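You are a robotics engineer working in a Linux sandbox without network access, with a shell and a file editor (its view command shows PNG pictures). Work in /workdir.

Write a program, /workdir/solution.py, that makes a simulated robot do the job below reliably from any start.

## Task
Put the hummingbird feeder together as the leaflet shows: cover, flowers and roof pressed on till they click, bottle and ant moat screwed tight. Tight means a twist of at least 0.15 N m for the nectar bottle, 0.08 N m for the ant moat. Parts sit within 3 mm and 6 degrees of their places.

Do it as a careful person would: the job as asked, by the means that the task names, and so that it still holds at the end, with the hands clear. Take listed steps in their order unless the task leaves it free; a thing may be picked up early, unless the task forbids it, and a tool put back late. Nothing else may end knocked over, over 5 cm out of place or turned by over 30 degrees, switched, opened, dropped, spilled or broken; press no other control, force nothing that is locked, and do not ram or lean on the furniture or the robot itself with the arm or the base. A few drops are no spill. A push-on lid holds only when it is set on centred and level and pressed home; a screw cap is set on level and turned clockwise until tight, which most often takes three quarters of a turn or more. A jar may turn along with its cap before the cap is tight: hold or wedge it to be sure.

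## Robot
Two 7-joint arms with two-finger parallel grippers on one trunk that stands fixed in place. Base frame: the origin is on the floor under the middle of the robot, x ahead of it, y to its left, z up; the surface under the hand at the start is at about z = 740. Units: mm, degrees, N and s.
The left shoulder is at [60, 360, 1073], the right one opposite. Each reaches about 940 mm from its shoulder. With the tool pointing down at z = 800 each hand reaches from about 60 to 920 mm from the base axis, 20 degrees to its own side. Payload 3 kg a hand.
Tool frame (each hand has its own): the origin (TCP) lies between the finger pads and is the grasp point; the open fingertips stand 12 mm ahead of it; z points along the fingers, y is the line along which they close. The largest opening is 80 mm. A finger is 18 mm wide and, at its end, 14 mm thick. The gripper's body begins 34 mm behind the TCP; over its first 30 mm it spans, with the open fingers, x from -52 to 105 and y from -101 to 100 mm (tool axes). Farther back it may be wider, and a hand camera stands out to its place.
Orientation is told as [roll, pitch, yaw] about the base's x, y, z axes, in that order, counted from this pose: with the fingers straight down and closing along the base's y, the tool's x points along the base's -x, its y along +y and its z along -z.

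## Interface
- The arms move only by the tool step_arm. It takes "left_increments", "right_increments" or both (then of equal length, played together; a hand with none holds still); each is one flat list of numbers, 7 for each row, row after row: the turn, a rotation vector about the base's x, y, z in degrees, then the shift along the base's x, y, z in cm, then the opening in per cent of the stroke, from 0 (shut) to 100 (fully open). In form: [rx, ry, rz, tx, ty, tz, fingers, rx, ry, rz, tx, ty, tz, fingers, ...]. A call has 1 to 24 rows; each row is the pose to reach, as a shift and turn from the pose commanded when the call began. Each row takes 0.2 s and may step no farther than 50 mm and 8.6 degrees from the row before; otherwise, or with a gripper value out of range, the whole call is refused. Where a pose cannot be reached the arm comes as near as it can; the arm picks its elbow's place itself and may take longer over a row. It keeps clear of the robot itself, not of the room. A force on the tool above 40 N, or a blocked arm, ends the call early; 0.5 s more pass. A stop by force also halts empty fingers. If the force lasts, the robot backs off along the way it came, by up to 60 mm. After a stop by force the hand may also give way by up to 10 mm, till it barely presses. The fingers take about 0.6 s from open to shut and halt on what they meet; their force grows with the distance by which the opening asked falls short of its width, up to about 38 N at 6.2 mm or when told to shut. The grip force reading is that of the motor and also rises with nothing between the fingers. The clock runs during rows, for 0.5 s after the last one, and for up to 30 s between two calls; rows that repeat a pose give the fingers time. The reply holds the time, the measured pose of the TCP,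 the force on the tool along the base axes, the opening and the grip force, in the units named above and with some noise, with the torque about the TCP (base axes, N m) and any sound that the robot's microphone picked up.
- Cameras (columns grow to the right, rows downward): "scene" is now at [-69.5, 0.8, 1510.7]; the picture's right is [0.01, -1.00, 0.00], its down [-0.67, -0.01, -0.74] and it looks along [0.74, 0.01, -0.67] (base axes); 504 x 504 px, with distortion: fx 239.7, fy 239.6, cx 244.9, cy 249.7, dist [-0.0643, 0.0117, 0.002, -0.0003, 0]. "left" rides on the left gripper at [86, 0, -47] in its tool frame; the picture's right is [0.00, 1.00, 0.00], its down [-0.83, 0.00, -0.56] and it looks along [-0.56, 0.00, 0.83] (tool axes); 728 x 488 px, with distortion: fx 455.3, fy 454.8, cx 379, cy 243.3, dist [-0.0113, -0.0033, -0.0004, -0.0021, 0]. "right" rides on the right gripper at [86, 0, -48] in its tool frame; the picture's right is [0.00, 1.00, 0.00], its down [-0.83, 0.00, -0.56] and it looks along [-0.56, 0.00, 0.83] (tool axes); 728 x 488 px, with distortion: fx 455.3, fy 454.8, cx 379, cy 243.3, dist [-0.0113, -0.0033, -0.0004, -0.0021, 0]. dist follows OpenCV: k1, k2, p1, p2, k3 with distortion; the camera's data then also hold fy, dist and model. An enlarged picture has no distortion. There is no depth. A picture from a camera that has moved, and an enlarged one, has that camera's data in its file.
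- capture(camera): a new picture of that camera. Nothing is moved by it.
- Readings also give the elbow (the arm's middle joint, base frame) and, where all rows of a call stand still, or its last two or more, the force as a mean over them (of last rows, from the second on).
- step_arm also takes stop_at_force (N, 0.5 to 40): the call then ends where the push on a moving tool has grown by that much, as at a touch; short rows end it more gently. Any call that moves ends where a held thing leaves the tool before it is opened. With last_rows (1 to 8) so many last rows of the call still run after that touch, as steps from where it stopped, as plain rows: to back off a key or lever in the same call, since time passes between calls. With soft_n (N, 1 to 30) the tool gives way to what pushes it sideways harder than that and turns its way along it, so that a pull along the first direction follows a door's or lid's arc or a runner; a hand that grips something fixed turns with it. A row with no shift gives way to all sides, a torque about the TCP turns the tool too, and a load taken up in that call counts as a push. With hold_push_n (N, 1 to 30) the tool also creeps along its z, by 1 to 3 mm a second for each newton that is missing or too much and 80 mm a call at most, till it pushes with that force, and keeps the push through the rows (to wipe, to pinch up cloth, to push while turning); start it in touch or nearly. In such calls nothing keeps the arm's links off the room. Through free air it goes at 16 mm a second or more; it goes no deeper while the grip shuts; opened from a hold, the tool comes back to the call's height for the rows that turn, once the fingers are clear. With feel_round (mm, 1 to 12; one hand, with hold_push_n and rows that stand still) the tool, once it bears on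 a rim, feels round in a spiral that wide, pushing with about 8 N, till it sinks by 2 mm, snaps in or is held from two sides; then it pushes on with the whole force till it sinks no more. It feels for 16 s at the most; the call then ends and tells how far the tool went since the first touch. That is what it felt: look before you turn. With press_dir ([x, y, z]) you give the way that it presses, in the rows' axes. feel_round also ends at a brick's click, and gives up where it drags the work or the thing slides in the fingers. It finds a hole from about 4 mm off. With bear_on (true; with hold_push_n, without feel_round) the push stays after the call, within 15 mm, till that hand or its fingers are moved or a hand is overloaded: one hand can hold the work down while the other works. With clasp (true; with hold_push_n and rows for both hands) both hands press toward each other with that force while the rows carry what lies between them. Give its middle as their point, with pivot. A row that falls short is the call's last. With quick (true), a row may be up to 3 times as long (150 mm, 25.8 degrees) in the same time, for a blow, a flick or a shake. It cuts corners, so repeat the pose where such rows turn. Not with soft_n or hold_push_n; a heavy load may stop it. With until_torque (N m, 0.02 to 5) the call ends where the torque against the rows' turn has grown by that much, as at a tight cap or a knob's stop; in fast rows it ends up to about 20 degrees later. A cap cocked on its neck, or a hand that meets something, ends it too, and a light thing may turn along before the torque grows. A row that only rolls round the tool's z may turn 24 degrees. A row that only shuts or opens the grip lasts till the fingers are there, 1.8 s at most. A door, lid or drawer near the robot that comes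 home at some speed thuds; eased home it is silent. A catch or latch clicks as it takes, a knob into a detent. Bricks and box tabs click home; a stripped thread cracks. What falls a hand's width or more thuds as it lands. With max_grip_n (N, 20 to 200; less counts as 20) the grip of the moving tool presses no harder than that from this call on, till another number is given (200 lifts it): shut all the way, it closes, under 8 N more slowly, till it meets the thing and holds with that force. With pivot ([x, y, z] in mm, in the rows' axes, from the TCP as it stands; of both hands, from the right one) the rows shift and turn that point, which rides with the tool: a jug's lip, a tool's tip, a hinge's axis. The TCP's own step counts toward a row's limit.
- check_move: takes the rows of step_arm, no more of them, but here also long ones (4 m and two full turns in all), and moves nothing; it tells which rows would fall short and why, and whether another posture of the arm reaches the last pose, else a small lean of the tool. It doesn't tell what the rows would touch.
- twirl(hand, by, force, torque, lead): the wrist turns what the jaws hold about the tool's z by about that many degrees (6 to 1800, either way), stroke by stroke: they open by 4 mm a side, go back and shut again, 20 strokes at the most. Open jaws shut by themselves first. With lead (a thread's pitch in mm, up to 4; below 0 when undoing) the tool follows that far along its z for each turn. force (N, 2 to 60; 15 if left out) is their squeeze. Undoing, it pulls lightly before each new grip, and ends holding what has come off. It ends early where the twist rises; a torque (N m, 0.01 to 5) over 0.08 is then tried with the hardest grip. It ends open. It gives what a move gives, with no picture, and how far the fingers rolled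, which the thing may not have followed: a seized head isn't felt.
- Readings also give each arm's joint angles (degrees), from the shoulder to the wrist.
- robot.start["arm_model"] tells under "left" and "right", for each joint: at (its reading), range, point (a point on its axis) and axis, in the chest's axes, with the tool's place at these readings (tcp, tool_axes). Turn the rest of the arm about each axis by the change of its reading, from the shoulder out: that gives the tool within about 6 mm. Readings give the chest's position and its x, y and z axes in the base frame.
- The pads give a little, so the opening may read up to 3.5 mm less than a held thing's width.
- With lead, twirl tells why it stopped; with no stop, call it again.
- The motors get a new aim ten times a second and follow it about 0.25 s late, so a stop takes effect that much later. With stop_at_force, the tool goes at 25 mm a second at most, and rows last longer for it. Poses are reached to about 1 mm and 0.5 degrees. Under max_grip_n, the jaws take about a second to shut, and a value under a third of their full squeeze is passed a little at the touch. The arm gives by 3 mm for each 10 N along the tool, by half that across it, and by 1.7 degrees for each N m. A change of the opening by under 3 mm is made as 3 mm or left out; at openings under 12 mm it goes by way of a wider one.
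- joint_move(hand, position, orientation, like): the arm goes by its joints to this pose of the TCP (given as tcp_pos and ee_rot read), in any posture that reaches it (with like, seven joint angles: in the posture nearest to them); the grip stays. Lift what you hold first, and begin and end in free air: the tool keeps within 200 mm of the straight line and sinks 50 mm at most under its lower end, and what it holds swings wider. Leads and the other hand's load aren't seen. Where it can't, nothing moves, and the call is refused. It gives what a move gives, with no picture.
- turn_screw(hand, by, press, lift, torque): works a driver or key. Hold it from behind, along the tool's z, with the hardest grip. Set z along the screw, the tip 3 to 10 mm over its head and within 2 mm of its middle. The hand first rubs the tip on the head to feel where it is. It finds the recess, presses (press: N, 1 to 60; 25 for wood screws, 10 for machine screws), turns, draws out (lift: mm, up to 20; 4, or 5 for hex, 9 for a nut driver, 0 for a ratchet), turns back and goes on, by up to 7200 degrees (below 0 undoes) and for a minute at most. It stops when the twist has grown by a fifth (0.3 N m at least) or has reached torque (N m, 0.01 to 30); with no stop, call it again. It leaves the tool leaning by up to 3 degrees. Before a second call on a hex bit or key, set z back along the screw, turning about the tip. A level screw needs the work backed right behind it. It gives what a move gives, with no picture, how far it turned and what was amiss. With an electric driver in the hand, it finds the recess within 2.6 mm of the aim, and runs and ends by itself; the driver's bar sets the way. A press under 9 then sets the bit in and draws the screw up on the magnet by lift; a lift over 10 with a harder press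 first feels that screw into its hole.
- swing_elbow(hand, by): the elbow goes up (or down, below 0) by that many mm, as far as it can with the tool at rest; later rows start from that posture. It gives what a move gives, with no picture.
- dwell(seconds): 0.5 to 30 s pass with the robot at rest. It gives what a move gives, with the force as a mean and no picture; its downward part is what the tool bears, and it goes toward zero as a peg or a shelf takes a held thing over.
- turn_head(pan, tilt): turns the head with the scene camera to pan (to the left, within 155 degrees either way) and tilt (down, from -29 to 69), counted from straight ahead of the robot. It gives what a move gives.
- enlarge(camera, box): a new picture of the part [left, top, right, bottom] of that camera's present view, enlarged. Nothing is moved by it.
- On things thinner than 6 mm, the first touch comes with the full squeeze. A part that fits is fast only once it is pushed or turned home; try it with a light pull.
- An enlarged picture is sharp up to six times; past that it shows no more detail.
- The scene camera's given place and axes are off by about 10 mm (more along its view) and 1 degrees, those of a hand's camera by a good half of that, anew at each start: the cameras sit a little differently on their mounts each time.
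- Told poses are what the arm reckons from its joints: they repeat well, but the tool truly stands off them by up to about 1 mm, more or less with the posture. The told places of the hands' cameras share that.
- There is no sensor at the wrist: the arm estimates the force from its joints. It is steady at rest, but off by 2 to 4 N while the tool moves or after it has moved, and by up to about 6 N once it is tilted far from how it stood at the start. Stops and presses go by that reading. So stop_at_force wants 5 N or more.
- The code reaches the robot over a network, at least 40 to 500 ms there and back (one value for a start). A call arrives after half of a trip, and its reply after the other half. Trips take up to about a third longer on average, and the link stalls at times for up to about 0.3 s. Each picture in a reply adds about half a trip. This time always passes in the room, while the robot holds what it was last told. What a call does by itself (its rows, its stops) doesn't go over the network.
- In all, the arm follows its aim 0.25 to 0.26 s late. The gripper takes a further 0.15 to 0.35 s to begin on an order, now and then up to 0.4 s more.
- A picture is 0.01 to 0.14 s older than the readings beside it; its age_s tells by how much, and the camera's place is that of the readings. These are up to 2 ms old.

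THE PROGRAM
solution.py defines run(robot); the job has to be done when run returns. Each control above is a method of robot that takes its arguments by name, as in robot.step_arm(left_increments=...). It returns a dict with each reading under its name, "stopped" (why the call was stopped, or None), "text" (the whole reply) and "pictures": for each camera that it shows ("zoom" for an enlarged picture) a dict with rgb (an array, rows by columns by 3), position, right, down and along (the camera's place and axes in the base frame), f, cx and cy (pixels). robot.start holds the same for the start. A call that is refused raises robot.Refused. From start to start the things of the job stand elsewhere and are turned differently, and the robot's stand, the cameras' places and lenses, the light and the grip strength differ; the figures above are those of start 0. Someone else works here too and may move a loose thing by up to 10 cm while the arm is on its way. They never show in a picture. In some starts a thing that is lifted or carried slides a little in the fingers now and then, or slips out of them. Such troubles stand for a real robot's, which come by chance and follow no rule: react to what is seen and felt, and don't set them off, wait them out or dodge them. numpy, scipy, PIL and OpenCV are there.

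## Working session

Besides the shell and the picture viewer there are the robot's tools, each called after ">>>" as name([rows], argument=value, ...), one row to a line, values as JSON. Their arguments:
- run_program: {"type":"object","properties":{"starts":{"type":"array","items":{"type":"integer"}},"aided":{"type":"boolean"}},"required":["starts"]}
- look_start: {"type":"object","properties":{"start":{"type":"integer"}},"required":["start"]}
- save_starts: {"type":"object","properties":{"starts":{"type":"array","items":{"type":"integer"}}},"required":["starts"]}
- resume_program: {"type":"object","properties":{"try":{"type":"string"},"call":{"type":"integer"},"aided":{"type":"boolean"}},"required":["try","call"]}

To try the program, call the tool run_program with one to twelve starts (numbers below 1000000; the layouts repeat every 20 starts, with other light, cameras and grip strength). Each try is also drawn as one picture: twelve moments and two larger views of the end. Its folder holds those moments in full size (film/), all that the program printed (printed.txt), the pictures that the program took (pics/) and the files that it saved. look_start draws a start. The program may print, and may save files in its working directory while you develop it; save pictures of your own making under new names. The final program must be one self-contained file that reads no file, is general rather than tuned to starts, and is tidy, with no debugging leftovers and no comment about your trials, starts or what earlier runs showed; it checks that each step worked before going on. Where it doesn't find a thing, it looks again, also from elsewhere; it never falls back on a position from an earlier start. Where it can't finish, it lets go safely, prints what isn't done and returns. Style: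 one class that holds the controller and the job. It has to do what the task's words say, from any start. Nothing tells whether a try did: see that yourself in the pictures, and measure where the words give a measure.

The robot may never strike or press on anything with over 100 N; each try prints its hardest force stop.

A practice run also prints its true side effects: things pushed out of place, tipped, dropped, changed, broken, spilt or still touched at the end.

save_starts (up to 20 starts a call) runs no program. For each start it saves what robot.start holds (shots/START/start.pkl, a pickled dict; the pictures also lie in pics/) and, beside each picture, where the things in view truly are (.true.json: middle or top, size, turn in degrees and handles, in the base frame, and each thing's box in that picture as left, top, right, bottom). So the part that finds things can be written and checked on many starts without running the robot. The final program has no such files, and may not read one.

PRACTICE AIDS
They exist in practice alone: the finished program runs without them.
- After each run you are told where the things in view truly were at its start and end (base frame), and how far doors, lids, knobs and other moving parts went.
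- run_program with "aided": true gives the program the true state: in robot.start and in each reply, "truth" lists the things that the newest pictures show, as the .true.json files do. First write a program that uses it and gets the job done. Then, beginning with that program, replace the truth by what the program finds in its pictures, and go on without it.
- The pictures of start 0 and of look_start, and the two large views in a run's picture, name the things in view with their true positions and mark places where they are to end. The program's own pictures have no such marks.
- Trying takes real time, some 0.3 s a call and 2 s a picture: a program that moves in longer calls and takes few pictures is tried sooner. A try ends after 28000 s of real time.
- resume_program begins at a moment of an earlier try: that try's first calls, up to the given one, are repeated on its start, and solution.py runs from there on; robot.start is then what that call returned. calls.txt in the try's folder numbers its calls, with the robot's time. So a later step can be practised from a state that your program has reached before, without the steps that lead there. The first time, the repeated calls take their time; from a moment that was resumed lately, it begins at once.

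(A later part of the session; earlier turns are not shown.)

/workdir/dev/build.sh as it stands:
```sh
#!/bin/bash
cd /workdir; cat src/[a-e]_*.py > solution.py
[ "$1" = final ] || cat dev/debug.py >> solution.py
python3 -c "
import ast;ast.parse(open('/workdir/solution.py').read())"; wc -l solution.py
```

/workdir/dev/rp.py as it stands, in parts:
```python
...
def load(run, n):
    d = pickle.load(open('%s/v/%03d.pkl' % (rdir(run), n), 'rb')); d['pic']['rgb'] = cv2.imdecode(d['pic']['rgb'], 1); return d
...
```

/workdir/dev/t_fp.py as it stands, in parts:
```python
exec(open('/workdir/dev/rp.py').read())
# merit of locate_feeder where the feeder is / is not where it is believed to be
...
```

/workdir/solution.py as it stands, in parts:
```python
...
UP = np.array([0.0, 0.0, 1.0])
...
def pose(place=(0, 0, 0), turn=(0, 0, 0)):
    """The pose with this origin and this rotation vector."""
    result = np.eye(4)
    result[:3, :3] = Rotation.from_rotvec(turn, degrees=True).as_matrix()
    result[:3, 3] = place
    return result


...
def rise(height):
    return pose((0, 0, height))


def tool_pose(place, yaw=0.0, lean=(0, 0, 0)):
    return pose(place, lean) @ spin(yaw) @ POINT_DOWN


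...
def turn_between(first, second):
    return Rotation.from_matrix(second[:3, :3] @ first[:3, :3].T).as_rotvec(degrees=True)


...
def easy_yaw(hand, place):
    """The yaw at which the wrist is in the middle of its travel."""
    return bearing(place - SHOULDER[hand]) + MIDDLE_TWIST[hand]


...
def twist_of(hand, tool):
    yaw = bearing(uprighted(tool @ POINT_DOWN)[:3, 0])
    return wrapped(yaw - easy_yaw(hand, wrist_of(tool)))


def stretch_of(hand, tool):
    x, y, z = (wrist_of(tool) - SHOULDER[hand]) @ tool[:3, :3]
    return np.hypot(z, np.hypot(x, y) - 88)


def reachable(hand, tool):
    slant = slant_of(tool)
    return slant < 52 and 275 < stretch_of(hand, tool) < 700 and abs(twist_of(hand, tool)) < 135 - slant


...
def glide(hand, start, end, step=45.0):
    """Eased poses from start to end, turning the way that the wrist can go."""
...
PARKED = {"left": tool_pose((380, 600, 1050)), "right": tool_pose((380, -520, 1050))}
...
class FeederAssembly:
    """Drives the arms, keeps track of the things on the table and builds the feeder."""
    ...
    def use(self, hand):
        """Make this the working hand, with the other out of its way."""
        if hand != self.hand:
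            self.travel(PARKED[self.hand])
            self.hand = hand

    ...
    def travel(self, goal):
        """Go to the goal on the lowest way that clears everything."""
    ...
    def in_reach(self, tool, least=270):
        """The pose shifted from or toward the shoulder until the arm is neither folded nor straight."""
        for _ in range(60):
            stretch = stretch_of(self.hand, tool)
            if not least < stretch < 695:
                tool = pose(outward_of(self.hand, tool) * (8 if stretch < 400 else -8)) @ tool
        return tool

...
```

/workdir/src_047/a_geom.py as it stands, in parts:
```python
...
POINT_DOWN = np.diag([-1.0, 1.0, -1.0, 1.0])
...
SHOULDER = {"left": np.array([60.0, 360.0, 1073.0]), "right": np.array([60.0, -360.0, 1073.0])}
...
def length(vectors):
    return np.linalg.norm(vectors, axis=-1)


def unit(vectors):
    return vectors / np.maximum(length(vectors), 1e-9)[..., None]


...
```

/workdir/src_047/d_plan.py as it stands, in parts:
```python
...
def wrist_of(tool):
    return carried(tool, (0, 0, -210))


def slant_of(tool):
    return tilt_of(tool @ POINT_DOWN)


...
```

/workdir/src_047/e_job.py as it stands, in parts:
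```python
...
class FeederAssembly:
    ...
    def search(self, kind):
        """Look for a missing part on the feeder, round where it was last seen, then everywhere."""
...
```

```bash
cd /workdir; cat > dev/e20.py <<'EOF'


def run(robot):
    import pickle
    j = FeederAssembly(robot)
    rng = np.random.default_rng(int(abs(robot.start['left_tcp_pos'][0]) * 10))
    out = []
    for hand in ('right', 'left'):
        j.use(hand)
        if hand == 'right':
            j.hand = 'left'; j.travel(PARKED['left']); j.hand = 'right'
        home = tool_pose((460, 130, 905), easy_yaw(hand, np.array([460, 130, 905.])))
        j.travel(rise(100) @ home)
        home = j.aim[hand]
        n = 0
        while n < 450:
            place = np.array([rng.uniform(280, 750), rng.uniform(-480, 480), 760])
            a = rng.uniform(0, 6.283); slant = rng.uniform(10, 50)
            tool = tool_pose(place, rng.uniform(-180, 180), slant * np.array([np.cos(a), np.sin(a), 0]))
            if not all(reachable(hand, at) for at in (tool, tool @ rise(-110), rise(120) @ tool)):
                continue
            n += 1
            back = tool @ rise(-110)
            over = rise(905 - back[2, 3]) @ back
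            look = j.in_reach(tool_pose(place + 240 * UP, easy_yaw(hand, place) + np.clip(twist_of(hand, tool), -125, 125)) @ pose((58, 0, 0)))
            def part(a, b, k):
                g = glide(hand, a, b, 10)
                return [g[i] for i in np.linspace(0, len(g) - 1, k + 1).astype(int)[1:]]
            mid = [over]
            cramped = min(glide(hand, home, over), key=lambda t: stretch_of(hand, t))
            legs = part(home, over, 10) + [back, tool, rise(45) @ tool] + part(rise(45) @ tool, look, 8)
            rows = []
            for goal in legs:
                rows += [*turn_between(home, goal), *(goal - home)[:3, 3] / 10, 50]
            try:
                r = robot.check_move(**{hand + '_increments': list(map(float, rows))})
                text = r['text']
            except robot.Refused as e:
                text = 'REFUSED ' + str(e)
            out.append((hand, tool, legs, text))
    pickle.dump(out, open('reach.pkl', 'wb'))
    print(out[0][3]); print({k: v for k, v in r.items() if k != 'pictures'})
EOF
cat src/[a-e]_*.py dev/e20.py > solution.py
```

```text
(no output)
```

>>> run_program(starts=[1,2], aided=true)

```text
start 1: the program ran to its end; ended at 134 s after 904 calls; force stops 0; side effects: none; picture: runs/048_start1/film.png
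truly, at the start (base frame, mm): feeder basin middle [621.0, 231.0, 757.0], turned -5.0 degrees; perch ring middle [627.0, 580.0, 757.0], turned -92.0 degrees; neck washer middle [553.0, 437.0, 754.0], turned -92.0 degrees; feeder cover middle [655.0, -5.0, 762.0], turned -90.0 degrees; feeder flower middle [528.0, 32.0, 759.0], turned -90.0 degrees; feeder flower middle [379.0, -65.0, 752.0], turned -34.0 degrees; feeder flower middle [351.0, -123.0, 752.0], turned 99.0 degrees; feeder flower middle [431.0, -30.0, 752.0], turned 178.0 degrees; feeder flower middle [528.0, -192.0, 759.0], turned 2.0 degrees; nectar bottle middle [670.0, -115.0, 808.0], turned -90.0 degrees; copper roof middle [678.0, 434.0, 769.0], turned -92.0 degrees; ant moat middle [610.0, -185.0, 775.0], turned -90.0 degrees; flower tray middle [610.0, -80.0, 751.0], turned -90.0 degrees; perch tray middle [626.0, 535.0, 748.0], turned -92.0 degrees; feeder leaflet middle [898.0, 200.0, 873.0], turned -84.0 degrees
truly, at the end (base frame, mm): feeder basin middle [621.0, 231.0, 757.0], turned -5.0 degrees; perch ring middle [627.0, 580.0, 757.0], turned -92.0 degrees; neck washer middle [553.0, 437.0, 754.0], turned -92.0 degrees; feeder cover middle [655.0, -5.0, 762.0], turned -90.0 degrees; feeder flower middle [528.0, 32.0, 759.0], turned -90.0 degrees; feeder flower middle [379.0, -65.0, 752.0], turned -34.0 degrees; feeder flower middle [351.0, -123.0, 752.0], turned 99.0 degrees; feeder flower middle [431.0, -30.0, 752.0], turned 178.0 degrees; feeder flower middle [528.0, -192.0, 759.0], turned 2.0 degrees; nectar bottle middle [670.0, -115.0, 808.0], turned -90.0 degrees; copper roof middle [678.0, 434.0, 769.0], turned -92.0 degrees; ant moat middle [610.0, -185.0, 775.0], turned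 -90.0 degrees; flower tray middle [610.0, -80.0, 751.0], turned -90.0 degrees
every row is in reach
{'stopped': None, 'text': 'every row is in reach', 'every row is in reach': '', 'truth': [{'name': 'feeder basin', 'centre': [621.0, 231.0, 757.0], 'size': [128.0, 128.0, 34.0], 'yaw': -5.0, 'tilt': 0, 'foot_top_z': [740.0, 774.0]}, {'name': 'perch ring', 'centre': [627.0, 580.0, 757.0], 'size': [176.0, 176.0, 11.0], 'yaw': -92.0, 'tilt': 0, 'foot_top_z': [752.0, 763.0]}, {'name': 'neck washer', 'centre': [553.0, 437.0, 754.0], 'size': [27.0, 27.0, 5.0], 'yaw': -92.0, 'tilt': 0, 'foot_top_z': [752.0, 757.0]}, {'name': 'feeder cover', 'centre': [655.0, -5.0, 762.0], 'size': [116.0, 116.0, 36.0], 'yaw': -90.0, 'tilt': 0, 'foot_top_z': [744.0, 780.0]}, {'name': 'feeder flower', 'centre': [528.0, 32.0, 759.0], 'size': [30.0, 28.0, 24.0], 'yaw': -90.0, 'tilt': 0, 'foot_top_z': [747.0, 771.0]}, {'name': 'feeder flower', 'centre': [379.0, -65.0, 752.0], 'size': [30.0, 28.0, 24.0], 'yaw': -34.0, 'tilt': 0, 'foot_top_z': [740.0, 764.0]}, {'name': 'feeder flower', 'centre': [351.0, -123.0, 752.0], 'size': [30.0, 28.0, 24.0], 'yaw': 99.0, 'tilt': 0, 'foot_top_z': [740.0, 764.0]}, {'name': 'feeder flower', 'centre': [431.0, -30.0, 752.0], 'size': [30.0, 28.0, 24.0], 'yaw': 178.0, 'tilt': 0, 'foot_top_z': [740.0, 764.0]}, {'name': 'feeder flower', 'centre': [528.0, -192.0, 759.0], 'size': [30.0, 28.0, 24.0], 'yaw': 2.0, 'tilt': 0, 'foot_top_z': [747.0, 771.0]}, {'name': 'nectar bottle', 'centre': [670.0, -115.0, 808.0], 'size': [56.0, 56.0, 128.0], 'yaw': -90.0, 'tilt': 0, 'foot_top_z': [744.0, 872.0]}, {'name': 'copper roof', 'centre': [678.0, 434.0, 769.0], 'size': [64.0, 64.0, 46.0], 'yaw': -92.0, 'tilt': 0, 'foot_top_z': [746.0, 792.0]}, {'name': 'ant moat', 'centre': [610.0, -185.0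, 775.0], 'size': [50.0, 50.0, 62.0], 'yaw': -90.0, 'tilt': 0, 'foot_top_z': [744.0, 806.0]}, {'name': 'flower tray', 'centre': [610.0, -80.0, 751.0], 'size': [300.0, 250.0, 22.0], 'yaw': -90.0, 'tilt': 0, 'foot_top_z': [740.0, 762.0]}]}

start 2: the program ran to its end; ended at 74 s after 904 calls; force stops 0; side effects: none; picture: runs/048_start2/film.png
truly, at the start (base frame, mm): feeder basin middle [631.0, 241.0, 757.0], turned 157.0 degrees; perch ring middle [596.0, 596.0, 757.0], turned -89.0 degrees; neck washer middle [527.0, 451.0, 754.0], turned -89.0 degrees; feeder cover middle [652.0, 1.0, 762.0], turned -88.0 degrees; feeder flower middle [524.0, 34.0, 759.0], turned -88.0 degrees; feeder flower middle [469.0, 22.0, 752.0], turned -111.0 degrees; feeder flower middle [463.0, -157.0, 751.0], turned 23.0 degrees; feeder flower middle [473.0, -82.0, 752.0], turned 126.0 degrees; feeder flower middle [530.0, -190.0, 759.0], turned 4.0 degrees; nectar bottle middle [670.0, -109.0, 808.0], turned -88.0 degrees; copper roof middle [652.0, 452.0, 769.0], turned -89.0 degrees; ant moat middle [612.0, -180.0, 775.0], turned -88.0 degrees; flower tray middle [609.0, -75.0, 751.0], turned -88.0 degrees; perch tray middle [596.0, 551.0, 748.0], turned -89.0 degrees; feeder leaflet middle [917.0, 231.0, 873.0], turned -97.0 degrees
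truly, at the end (base frame, mm): feeder basin middle [631.0, 241.0, 757.0], turned 157.0 degrees; perch ring middle [596.0, 596.0, 757.0], turned -89.0 degrees; neck washer middle [527.0, 451.0, 754.0], turned -89.0 degrees; feeder cover middle [652.0, 1.0, 762.0], turned -88.0 degrees; feeder flower middle [524.0, 34.0, 759.0], turned -88.0 degrees; feeder flower middle [469.0, 22.0, 752.0], turned -111.0 degrees; feeder flower middle [463.0, -157.0, 751.0], turned 23.0 degrees; feeder flower middle [473.0, -82.0, 752.0], turned 126.0 degrees; feeder flower middle [530.0, -190.0, 759.0], turned 4.0 degrees; nectar bottle middle [670.0, -109.0, 808.0], turned -88.0 degrees; copper roof middle [652.0, 452.0, 769.0], turned -89.0 degrees; ant moat middle [612.0, -180.0, 775.0], turned -88.0 degrees; flower tray middle [609.0, -75.0, 751.0], turned -88.0 degrees
every row is in reach
{'stopped': None, 'text': 'every row is in reach', 'every row is in reach': '', 'truth': [{'name': 'feeder basin', 'centre': [631.0, 241.0, 757.0], 'size': [128.0, 128.0, 34.0], 'yaw': 157.0, 'tilt': 0, 'foot_top_z': [740.0, 774.0]}, {'name': 'perch ring', 'centre': [596.0, 596.0, 757.0], 'size': [176.0, 176.0, 11.0], 'yaw': -89.0, 'tilt': 0, 'foot_top_z': [752.0, 763.0]}, {'name': 'neck washer', 'centre': [527.0, 451.0, 754.0], 'size': [27.0, 27.0, 5.0], 'yaw': -89.0, 'tilt': 0, 'foot_top_z': [752.0, 757.0]}, {'name': 'feeder cover', 'centre': [652.0, 1.0, 762.0], 'size': [116.0, 116.0, 36.0], 'yaw': -88.0, 'tilt': 0, 'foot_top_z': [744.0, 780.0]}, {'name': 'feeder flower', 'centre': [524.0, 34.0, 759.0], 'size': [30.0, 28.0, 24.0], 'yaw': -88.0, 'tilt': 0, 'foot_top_z': [747.0, 771.0]}, {'name': 'feeder flower', 'centre': [469.0, 22.0, 752.0], 'size': [30.0, 28.0, 24.0], 'yaw': -111.0, 'tilt':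 0, 'foot_top_z': [740.0, 764.0]}, {'name': 'feeder flower', 'centre': [463.0, -157.0, 751.0], 'size': [30.0, 28.0, 24.0], 'yaw': 23.0, 'tilt': 49, 'foot_top_z': [729.0, 773.0]}, {'name': 'feeder flower', 'centre': [473.0, -82.0, 752.0], 'size': [30.0, 28.0, 24.0], 'yaw': 126.0, 'tilt': 0, 'foot_top_z': [740.0, 764.0]}, {'name': 'feeder flower', 'centre': [530.0, -190.0, 759.0], 'size': [30.0, 28.0, 24.0], 'yaw': 4.0, 'tilt': 0, 'foot_top_z': [747.0, 771.0]}, {'name': 'nectar bottle', 'centre': [670.0, -109.0, 808.0], 'size': [56.0, 56.0, 128.0], 'yaw': -88.0, 'tilt': 0, 'foot_top_z': [744.0, 872.0]}, {'name': 'copper roof', 'centre': [652.0, 452.0, 769.0], 'size': [64.0, 64.0, 46.0], 'yaw': -89.0, 'tilt': 0, 'foot_top_z': [746.0, 792.0]}, {'name': 'ant moat', 'centre': [612.0, -180.0, 775.0], 'size': [50.0, 50.0, 62.0], 'yaw': -88.0, 'tilt': 0, 'foot_top_z': [744.0, 806.0]}, {'name': 'flower tray', 'centre': [609.0, -75.0, 751.0], 'size': [300.0, 250.0, 22.0], 'yaw': -88.0, 'tilt': 0, 'foot_top_z': [740.0, 762.0]}]}
```

```bash
cd /workdir; dev/build.sh; cat > /tmp/t.py <<'EOF'
exec(open('/workdir/dev/rp.py').read())
import re,collections
D=sum([pickle.load(open(f,'rb')) for f in glob.glob('/workdir/runs/048_*/reach.pkl')],[])
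print(len(D), collections.Counter(re.sub(r'[-0-9.]+','N',d[3])[:150] for d in D).most_common(14))
for d in [d for d in D if 'every' not in d[3]][:8]: print(d[3][:400])
EOF
python3 /tmp/t.py
```

```text
1690 solution.py
1800 [('every row is in reach', 1771), ('left hand would fall short: row N (row N: the arm would meet the other arm; short by N mm and N degrees; no clear posture reaches the last pose from h', 4), ('right hand would fall short: row N, N, N (row N: the arm would meet the other arm; short by N mm and N degrees; another posture of the arm reaches the', 3), ('left hand would fall short: row N, N (row N: the arm would meet the other arm; short by N mm and N degrees; no clear posture reaches the last pose fro', 3), ('left hand would fall short: row N, N, N (row N: the arm would meet the other arm; short by N mm and N degrees; another posture of the arm reaches the ', 3), ('left hand would fall short: row N, N, N, N, N, N (row N: the arm would meet the other arm; short by N mm and N degrees; another posture of the arm rea', 3), ('right hand would fall short: row N, N, N, N, N, N, N (row N: the arm would meet the other arm; short by N mm and N degrees; another posture of the arm', 2), ('right hand would fall short: row N, N, N, N (row N: the arm would meet the other arm; short by N mm and N degrees; another posture of the arm reaches ', 2), ('left hand would fall short: row N (row N: the arm would meet the other arm; short by N mm and N degrees; another posture of the arm reaches the last p', 2), ('left hand would fall short: row N, N, N, N (row N: the arm would meet the other arm; short by N mm and N degrees; another posture of the arm reaches t', 2), ('right hand would fall short: row N, N, N, N, N, N, N, N (row N: joint N, N at its end (N is at the shoulder);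 short by N mm and N degrees; another pos', 1), ('left hand would fall short: row N, N (row N: the arm would meet the other arm; short by N mm and N degrees; another posture of the arm reaches the las', 1), ('left hand would fall short: row N, N, N, N, N, N, N (row N: the arm would meet the other arm; short by N mm and N degrees; another posture of the arm ', 1), ('right hand would fall short: row N (row N: the arm would meet the other arm; short by N mm and N degrees; no clear posture reaches the last pose from ', 1)]
right hand would fall short: row 9, 10, 11, 12, 13, 14, 15 (row 9: the arm would meet the other arm; short by 29.0 mm and 5.0 degrees; another posture of the arm reaches the last pose)
right hand would fall short: row 9, 10, 11, 12, 13, 14, 17 (row 9: the arm would meet the other arm; short by 16.0 mm and 3.0 degrees; another posture of the arm reaches the last pose)
right hand would fall short: row 9, 10, 11, 12 (row 9: the arm would meet the other arm; short by 17.0 mm and 6.0 degrees; another posture of the arm reaches the last pose)
right hand would fall short: row 10, 11, 12 (row 10: the arm would meet the other arm; short by 6.0 mm and 1.0 degrees; another posture of the arm reaches the last pose)
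right hand would fall short: row 10, 11, 12 (row 10: the arm would meet the other arm; short by 19.0 mm and 2.0 degrees; another posture of the arm reaches the last pose)
right hand would fall short: row 10, 11, 12, 13, 14, 15, 16, 17 (row 10: joint 2, 7 at its end (1 is at the shoulder); short by 7.0 mm and 35.0 degrees; another posture of the arm reaches the last pose)
left hand would fall short: row 10 (row 10: the arm would meet the other arm; short by 5.0 mm and 1.0 degrees; another posture of the arm reaches the last pose)
left hand would fall short: row 10, 11 (row 10: the arm would meet the other arm; short by 28.0 mm and 4.0 degrees; another posture of the arm reaches the last pose)
```

```bash
cd /workdir; cat > /tmp/t.py <<'EOF'
exec(open('/workdir/dev/rp.py').read())
import re,collections
D=sum([pickle.load(open(f,'rb')) for f in glob.glob('/workdir/runs/048_*/reach.pkl')],[])
def bend(hand,tool):
    arm=wrist_of(tool)-SHOULDER[hand]; out=unit(arm*[1,1,0]); z=tool[:3,2]
    s=stretch_of(hand,tool); u=unit(out-z*(out@z)); w=arm-88*u
    el=np.degrees(np.arctan2(w[2],length(w[:2])))
    a=np.degrees(np.arccos(np.clip((392.8**2+s*s-326.6**2)/(2*392.8*s),-1,1)))
    fore=el-a-12.1
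    return fore-np.degrees(np.arctan2(z[2],z@out))%360+360
def other(hand,tool): return length(wrist_of(tool)-SHOULDER['left' if hand=='right' else 'right'])
t=tool_pose((596,316,1047)); print(bend('left',t))
t=pose((466.1,-403.1,763.6)); t[:3,:3]=Rotation.from_euler('xyz',[-.3,-33,39.5],True).as_matrix(); t=t@POINT_DOWN; print('129',bend('right',t),stretch_of('right',t))
R=[]
for hand,tool,legs,text in D:
    three=(tool,tool@rise(-110),rise(120)@tool)
    r=dict(ok='every' in text,b=bend(hand,tool),bm=min(bend(hand,t) for t in three),o=min(other(hand,t) for t in three),ol=min(other(hand,t) for t in legs),x=min(wrist_of(t)[0] for t in three),s=min(stretch_of(hand,t) for t in legs))
    R.append(r)
    if not r['ok']: print(hand,tool[:3,3],'sl%.0f tw%.0f'%(slant_of(tool),twist_of(hand,tool)),{k:round(float(v)) for k,v in r.items()},re.search(r'\((.*?);',text).group(1)[:45])
for k in ('b','bm','o','ol','x'): print(k,np.percentile([r[k] for r in R],[0,1,2,5,10,20]))
for lim in (300,320,340,360,380,400,420): print(lim,sum(r['o']<lim and r['ok'] for r in R),sum(r['o']>=lim and not r['ok'] for r in R))
EOF
python3 /tmp/t.py
```

```text
58.16572955370475
129 -26.606445362406816 294.7207224483625
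right [280.9 288.6 760. ] sl45 tw-12 {'ok': 0, 'b': -5, 'bm': -5, 'o': 158, 'ol': 157, 'x': 71, 's': 470} row 9: the arm would meet the other arm
right [315.2 350.7 760. ] sl34 tw-69 {'ok': 0, 'b': 18, 'bm': 18, 'o': 118, 'ol': 109, 'x': 147, 's': 538} row 9: the arm would meet the other arm
right [344.9 126.3 760. ] sl46 tw30 {'ok': 0, 'b': 29, 'bm': 29, 'o': 181, 'ol': 158, 'x': 136, 's': 464} row 9: the arm would meet the other arm
right [298.9 284.8 760. ] sl31 tw-57 {'ok': 0, 'b': 3, 'bm': 3, 'o': 184, 'ol': 181, 'x': 154, 's': 488} row 10: the arm would meet the other arm
right [307.2 254.1 760. ] sl26 tw-30 {'ok': 0, 'b': 39, 'bm': 39, 'o': 130, 'ol': 129, 'x': 175, 's': 536} row 10: the arm would meet the other arm
right [ 415.5 -463.5  760. ] sl16 tw-110 {'ok': 0, 'b': 25, 'bm': 25, 'o': 955, 'ol': 514, 'x': 451, 's': 292} row 10: joint 2, 7 at its end (1 is at the sh
left [ 414.3 -183.9  760. ] sl48 tw60 {'ok': 0, 'b': 45, 'bm': 45, 'o': 188, 'ol': 163, 'x': 212, 's': 397} row 10: the arm would meet the other arm
left [ 356.3 -104.2  760. ] sl49 tw37 {'ok': 0, 'b': 64, 'bm': 64, 'o': 199, 'ol': 172, 'x': 220, 's': 399} row 10: the arm would meet the other arm
left [ 294.8 -205.4  760. ] sl36 tw-97 {'ok': 0, 'b': 41, 'bm': 41, 'o': 110, 'ol': 95, 'x': 126, 's': 388} row 9: the arm would meet the other arm
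left [ 314.2 -420.7  760. ] sl33 tw-65 {'ok': 0, 'b': 7, 'bm': 3, 'o': 224, 'ol': 225, 'x': 259, 's': 398} row 20: the arm would meet the other arm
left [ 333.  -402.8  760. ] sl47 tw17 {'ok': 0, 'b': 19, 'bm': 19, 'o': 376, 'ol': 313, 'x': 423, 's': 414} row 20: the arm would meet the other arm
left [ 339.9 -339.1  760. ] sl30 tw104 {'ok': 0, 'b': 3, 'bm': 3, 'o': 303, 'ol': 257, 'x': 333, 's': 400} row 21: the arm would meet the other arm
left [ 362.7 -325.6  760. ] sl36 tw-83 {'ok': 0, 'b': 42, 'bm': 42, 'o': 131, 'ol': 119, 'x': 179, 's': 398} row 9: the arm would meet the other arm
left [ 281.7 -336.9  760. ] sl12 tw89 {'ok': 0, 'b': 43, 'bm': 43, 'o': 266, 'ol': 218, 'x': 322, 's': 409} row 21: the arm would meet the other arm
right [287.  245.3 760. ] sl15 tw-107 {'ok': 0, 'b': 11, 'bm': 11, 'o': 285, 'ol': 244, 'x': 289, 's': 485} row 21: the arm would meet the other arm
right [341.1 240.8 760. ] sl35 tw-21 {'ok': 0, 'b': 10, 'bm': 10, 'o': 180, 'ol': 172, 'x': 158, 's': 496} row 10: the arm would meet the other arm
right [297.3 117.  760. ] sl33 tw19 {'ok': 0, 'b': 23, 'bm': 23, 'o': 198, 'ol': 193, 'x': 135, 's': 429} row 10: the arm would meet the other arm
right [335.8 380.6 760. ] sl25 tw-101 {'ok': 0, 'b': 44, 'bm': 44, 'o': 142, 'ol': 141, 'x': 198, 's': 563} row 9: the arm would meet the other arm
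left [ 335.1 -423.8  760. ] sl38 tw-83 {'ok': 0, 'b': 2, 'bm': -4, 'o': 262, 'ol': 270, 'x': 301, 's': 400} row 20: the arm would meet the other arm
left [299.  -70.6 760. ] sl39 tw21 {'ok': 0, 'b': 52, 'bm': 52, 'o': 188, 'ol': 176, 'x': 191, 's': 378} row 10: the arm would meet the other arm
left [ 318.3 -149.   760. ] sl49 tw-41 {'ok': 0, 'b': 58, 'bm': 58, 'o': 139, 'ol': 97, 'x': 138, 's': 393} row 9: the arm would meet the other arm
left [ 334.4 -194.5  760. ] sl34 tw-48 {'ok': 0, 'b': 12, 'bm': 12, 'o': 191, 'ol': 185, 'x': 153, 's': 376} row 10: the arm would meet the other arm
left [ 358.9 -173.6  760. ] sl40 tw-6 {'ok': 0, 'b': 19, 'bm': 19, 'o': 183, 'ol': 170, 'x': 158, 's': 380} row 10: the arm would meet the other arm
left [ 343.  -131.4  760. ] sl49 tw60 {'ok': 0, 'b': 35, 'bm': 35, 'o': 172, 'ol': 140, 'x': 126, 's': 378} row 9: the arm would meet the other arm
left [ 340.1 -333.   760. ] sl14 tw110 {'ok': 0, 'b': 26, 'bm': 26, 'o': 243, 'ol': 242, 'x': 287, 's': 402} row 21: the arm would meet the other arm
left [ 313.1 -324.8  760. ] sl14 tw-81 {'ok': 0, 'b': 29, 'bm': 29, 'o': 286, 'ol': 290, 'x': 334, 's': 405} row 21: the arm would meet the other arm
left [ 294.2 -205.1  760. ] sl38 tw-32 {'ok': 0, 'b': 54, 'bm': 54, 'o': 107, 'ol': 89, 'x': 143, 's': 395} row 9: the arm would meet the other arm
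left [ 346.9 -173.8  760. ] sl47 tw-47 {'ok': 0, 'b': 35, 'bm': 35, 'o': 151, 'ol': 120, 'x': 133, 's': 384} row 9: the arm would meet the other arm
left [ 320.6 -335.2  760. ] sl19 tw-26 {'ok': 0, 'b': 32, 'bm': 32, 'o': 162, 'ol': 162, 'x': 216, 's': 399} row 10: the arm would meet the other arm
b [-52.9 -40.2 -30.2 -21.7 -11.2   1.1]
bm [-56.8 -40.3 -31.6 -21.7 -11.4   0.9]
o [106.8 191.  221.1 281.2 353.4 435.1]
ol [ 88.8 180.8 213.2 268.9 342.5 418.3]
x [ 71.3 165.8 202.5 262.4 322.5 383.9]
300 83 3
320 102 2
340 134 2
360 167 2
380 206 1
400 246 1
420 298 1
```

```bash
cd /workdir && wc -l src/*.py && cat src/d_plan.py
```

```text
   91 src/a_geom.py
  124 src/b_shapes.py
  366 src/c_vision.py
  172 src/d_plan.py
  818 src/e_job.py
 1571 total
# ------------------------------------------------------------------ planning


def facts(**values):
    defaults = dict(base=None, seat=0.0, rim=0.0, depths=(0,), tilts=(0,), leans=(), stand=4.0,
                    count=1, squeeze=0.0, hides=False)
    return SimpleNamespace(**{**defaults, **values})


# base, seat: the part that it goes on, and its height on that part when home.
# entry, touch: its heights over the seat where it is clear, and where it comes to rest.
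# grip, rim, depths: where the pads take it. width, openings, squeeze: the jaws' gaps for that.
# tilts, leans: how it can lie as a rule, and after a fall. stand: about how far over the table.
# hides: whether it hides its base from above. pitch, push: its thread, and the push to tighten it.
# crown, straddle: the height at which the fingertips press on it, and the gap between them then.
PARTS = {
    "basin": facts(entry=12, touch=0, grip=28, rim=54.4, width=2.2, openings=(26,), stand=0,
                   leans=(7, 14)),
    "ring": facts(base="basin", seat=10.5, entry=23.5, touch=0, grip=13, rim=85, depths=(0, 3),
                  width=6.8, openings=(13.5,), stand=9, leans=(5, 10, 16)),
    "cover": facts(base="basin", seat=28, entry=6, touch=1.3, grip=27, depths=(2.5,), width=38.8,
                   openings=(56, 48), leans=(7, 14, 22), hides=True, crown=36, straddle=22),
    "bottle": facts(base="cover", seat=19, entry=21, touch=9, grip=110, depths=(3,), width=55.6,
                    openings=(74, 66), tilts=(0, 90), leans=(83, 97, 180), pitch=3, push=19),
    "roof": facts(base="bottle", seat=118, entry=10, touch=1.3, grip=28, depths=(5.5, 8), width=25.7,
                  openings=(44, 35), tilts=(0, 130), leans=(12, 24, 118, 142), hides=True,
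                  crown=33.7, straddle=13),
    "moat": facts(base="roof", seat=34, entry=12, touch=3, grip=28, depths=(8,), width=49.7,
                  openings=(66, 58), tilts=(0, 51, 90), leans=(12, 38, 64, 77, 105), pitch=1, push=11),
    "washer": facts(base="cover", seat=14.5, entry=32, touch=20, grip=13.4, width=23.5,
                    openings=(42,), squeeze=23.5, stand=9, leans=(14, 28)),
    "flower": facts(base="cover", seat=8, entry=9, touch=1, grip=15.4, depths=(4, 6, 8, 10), count=5,
                    width=28.6, openings=(40, 35), tilts=(0, 49, 90, 155), leans=(22, 70, 120, 180),
                    crown=24.3, straddle=0),
}
FURNISHINGS = {"leaflet": facts(stand=0), "flower tray": facts(), "perch tray": facts()}
THINGS = {**PARTS, **FURNISHINGS}


def nearer_hand(place):
    return min(SHOULDER, key=lambda hand: length(place - SHOULDER[hand]))


def easy_yaw(hand, place):
    """The yaw at which the wrist is in the middle of its travel."""
    return bearing(place - SHOULDER[hand]) + MIDDLE_TWIST[hand]


def wrist_of(tool):
    return carried(tool, (0, 0, -210))


def slant_of(tool):
    return tilt_of(tool @ POINT_DOWN)


def twist_of(hand, tool):
    yaw = bearing(uprighted(tool @ POINT_DOWN)[:3, 0])
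    return wrapped(yaw - easy_yaw(hand, wrist_of(tool)))


def stretch_of(hand, tool):
    x, y, z = (wrist_of(tool) - SHOULDER[hand]) @ tool[:3, :3]
    return np.hypot(z, np.hypot(x, y) - 88)


def reachable(hand, tool):
    slant = slant_of(tool)
    return slant < 52 and 275 < stretch_of(hand, tool) < 700 and abs(twist_of(hand, tool)) < 135 - slant


def outward_of(hand, tool):
    return unit((tool[:3, 3] - SHOULDER[hand]) * [1, 1, 0])


def strained(hand, tool, force):
    """The pose to command so that the tool keeps its place and bears straight down with this force.

    The loaded arm gives outward as well as upward, which would lever the work sideways.
    """
    reach = (tool[:3, 3] - SHOULDER[hand]) * [1, 1, 0] / 620
    give = 0.12 * reach + (0.3 + 0.25 * reach @ reach) * UP
    return pose(-force * give) @ swivelled(tool, 0.033 * force * np.cross(UP, reach))


def glide(hand, start, end, step=45.0):
    """Eased poses from start to end, turning the way that the wrist can go."""
    first, last = (np.r_[tool[:3, 3], lean_of(-tool[:3, 2]),
                         easy_yaw(hand, wrist_of(tool)) + twist_of(hand, tool)]
                   for tool in (start, end))
    change = last - first
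    rows = max(length(change[:3]) / step, (length(change[3:6]) + abs(change[6])) / 8)
    if length(change) < 0.05:
        return []
    shares = np.cumsum([1, 1] if rows < 1 else [0.3, 0.7, *[1] * int(rows - 1), 0.7, 0.3])
    return [tool_pose(values[:3], values[6], values[3:6])
            for values in first + np.outer(shares / shares[-1], change)]


def hand_boxes(opening, load=None):
    """Boxes in the tool frame round the hand, its cameras, its fingers and what it holds."""
    boxes = [((-32, -103, -115), (32, 103, -34)), ((-53, -50, -88), (-28, 50, -46)),
             ((30, -20, -102), (112, 20, -46)), ((-46, -46, -160), (46, 90, -108)),
             ((-110, -110, -320), (110, 110, -150))]
    for x, inner, outer, back, front in ((9, 0, 14.5, -7, 12.5), (10, 3, 21, -16, -7),
                                         (11, 3, 28, -34, -16)):
        boxes += [((-x, side * (opening / 2 + inner), back), (x, side * (opening / 2 + outer), front))
                  for side in (-1, 1)]
    if load is not None:
        boxes.append((load.min(0), load.max(0)))
    boxes = np.array(boxes, float)
    return boxes.mean(1), abs(boxes[:, 1] - boxes[:, 0]) / 2


def clearance(tool, boxes, points, most=30.0):
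    """The least gap from the boxes to these points and to the table, told up to most."""
    centres, halves = boxes
    bottom = tool[2, 3] + (centres @ tool[2, :3] - halves @ abs(tool[2, :3])).min()
    local = (points[points[:, 2] > bottom - most] - tool[:3, 3]) @ tool[:3, :3]
    excess = abs(local[length(local[:, :2]) < 260, None] - centres) - halves
    gaps = length(np.maximum(excess, 0)) + np.minimum(excess.max(2), 0)
    return min(gaps.min(initial=most), bottom - TABLE)


def tightness(gap):
    """The cost of working with so little room."""
    return np.inf if gap < -6 else 0.4 * max(5 - gap, 0) ** 2 + 20 * max(-gap, 0)


def grips(thing):
    """The tool's poses in the part's frame for taking hold of it, each with a cost."""
    part = PARTS[thing.kind]
    if tilt_of(thing.pose) < 8:
        angles, pitches = np.arange(0, 360, 9 if part.rim else 18), [0]
    else:
        skews = np.add.outer([0, 180], [0, -12, 12, -24, 24]).ravel()
        angles, pitches = bearing(thing.pose[2]) + skews, range(-174, 180, 6)
    for angle, pitch, depth, side in product(angles, pitches, part.depths, {part.rim, -part.rim}):
        grip = spin(angle) @ pose((0, side, part.grip), (0, pitch, 0)) @ rise(depth) @ POINT_DOWN
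        slant = slant_of(thing.pose @ grip)
        across_petals = thing.kind == "flower" and abs(wrapped(angle, 36)) < 9
        if slant < 50:
            yield grip, (0.7 * (depth - part.depths[0]) + (slant ** 2 + pitch ** 2) / 250
                         + 1.5 * across_petals)


def likeness(tool, other):
    """How nearly two grips are the same, from 0 to 1."""
    axes = abs((tool[:3, 1:3] * other[:3, 1:3]).sum(0))
    return ramp(length((tool - other)[:3, 3]), 8, 3) * (axes ** [6, 12]).prod()


def placing(hand, kind, grip, seat, points, near=None):
    """The best turn about the seat's axis for setting a part on with this grip, and its cost."""
    part = PARTS[kind]
    boxes = hand_boxes(part.width + 9)
    choices = []
    for turn in range(0, 360, 6):
        tool = seat @ spin(turn) @ rise(part.touch + 2) @ grip
        if reachable(hand, tool) and reachable(hand, rise(part.entry + 50) @ tool):
            cost = abs(twist_of(hand, tool)) / 100
            choices.append((cost + (0 if near is None else length(turn_between(near, tool)) / 30),
                            turn, tool))
    best = SimpleNamespace(cost=np.inf)
    for cost, turn, tool in sorted(choices, key=lambda choice: choice[0]):
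        if cost < best.cost:
            cost += tightness(clearance(tool, boxes, points, 5))
        if cost < best.cost:
            best = SimpleNamespace(cost=cost, tool=seat @ spin(turn) @ grip)
    return best
```

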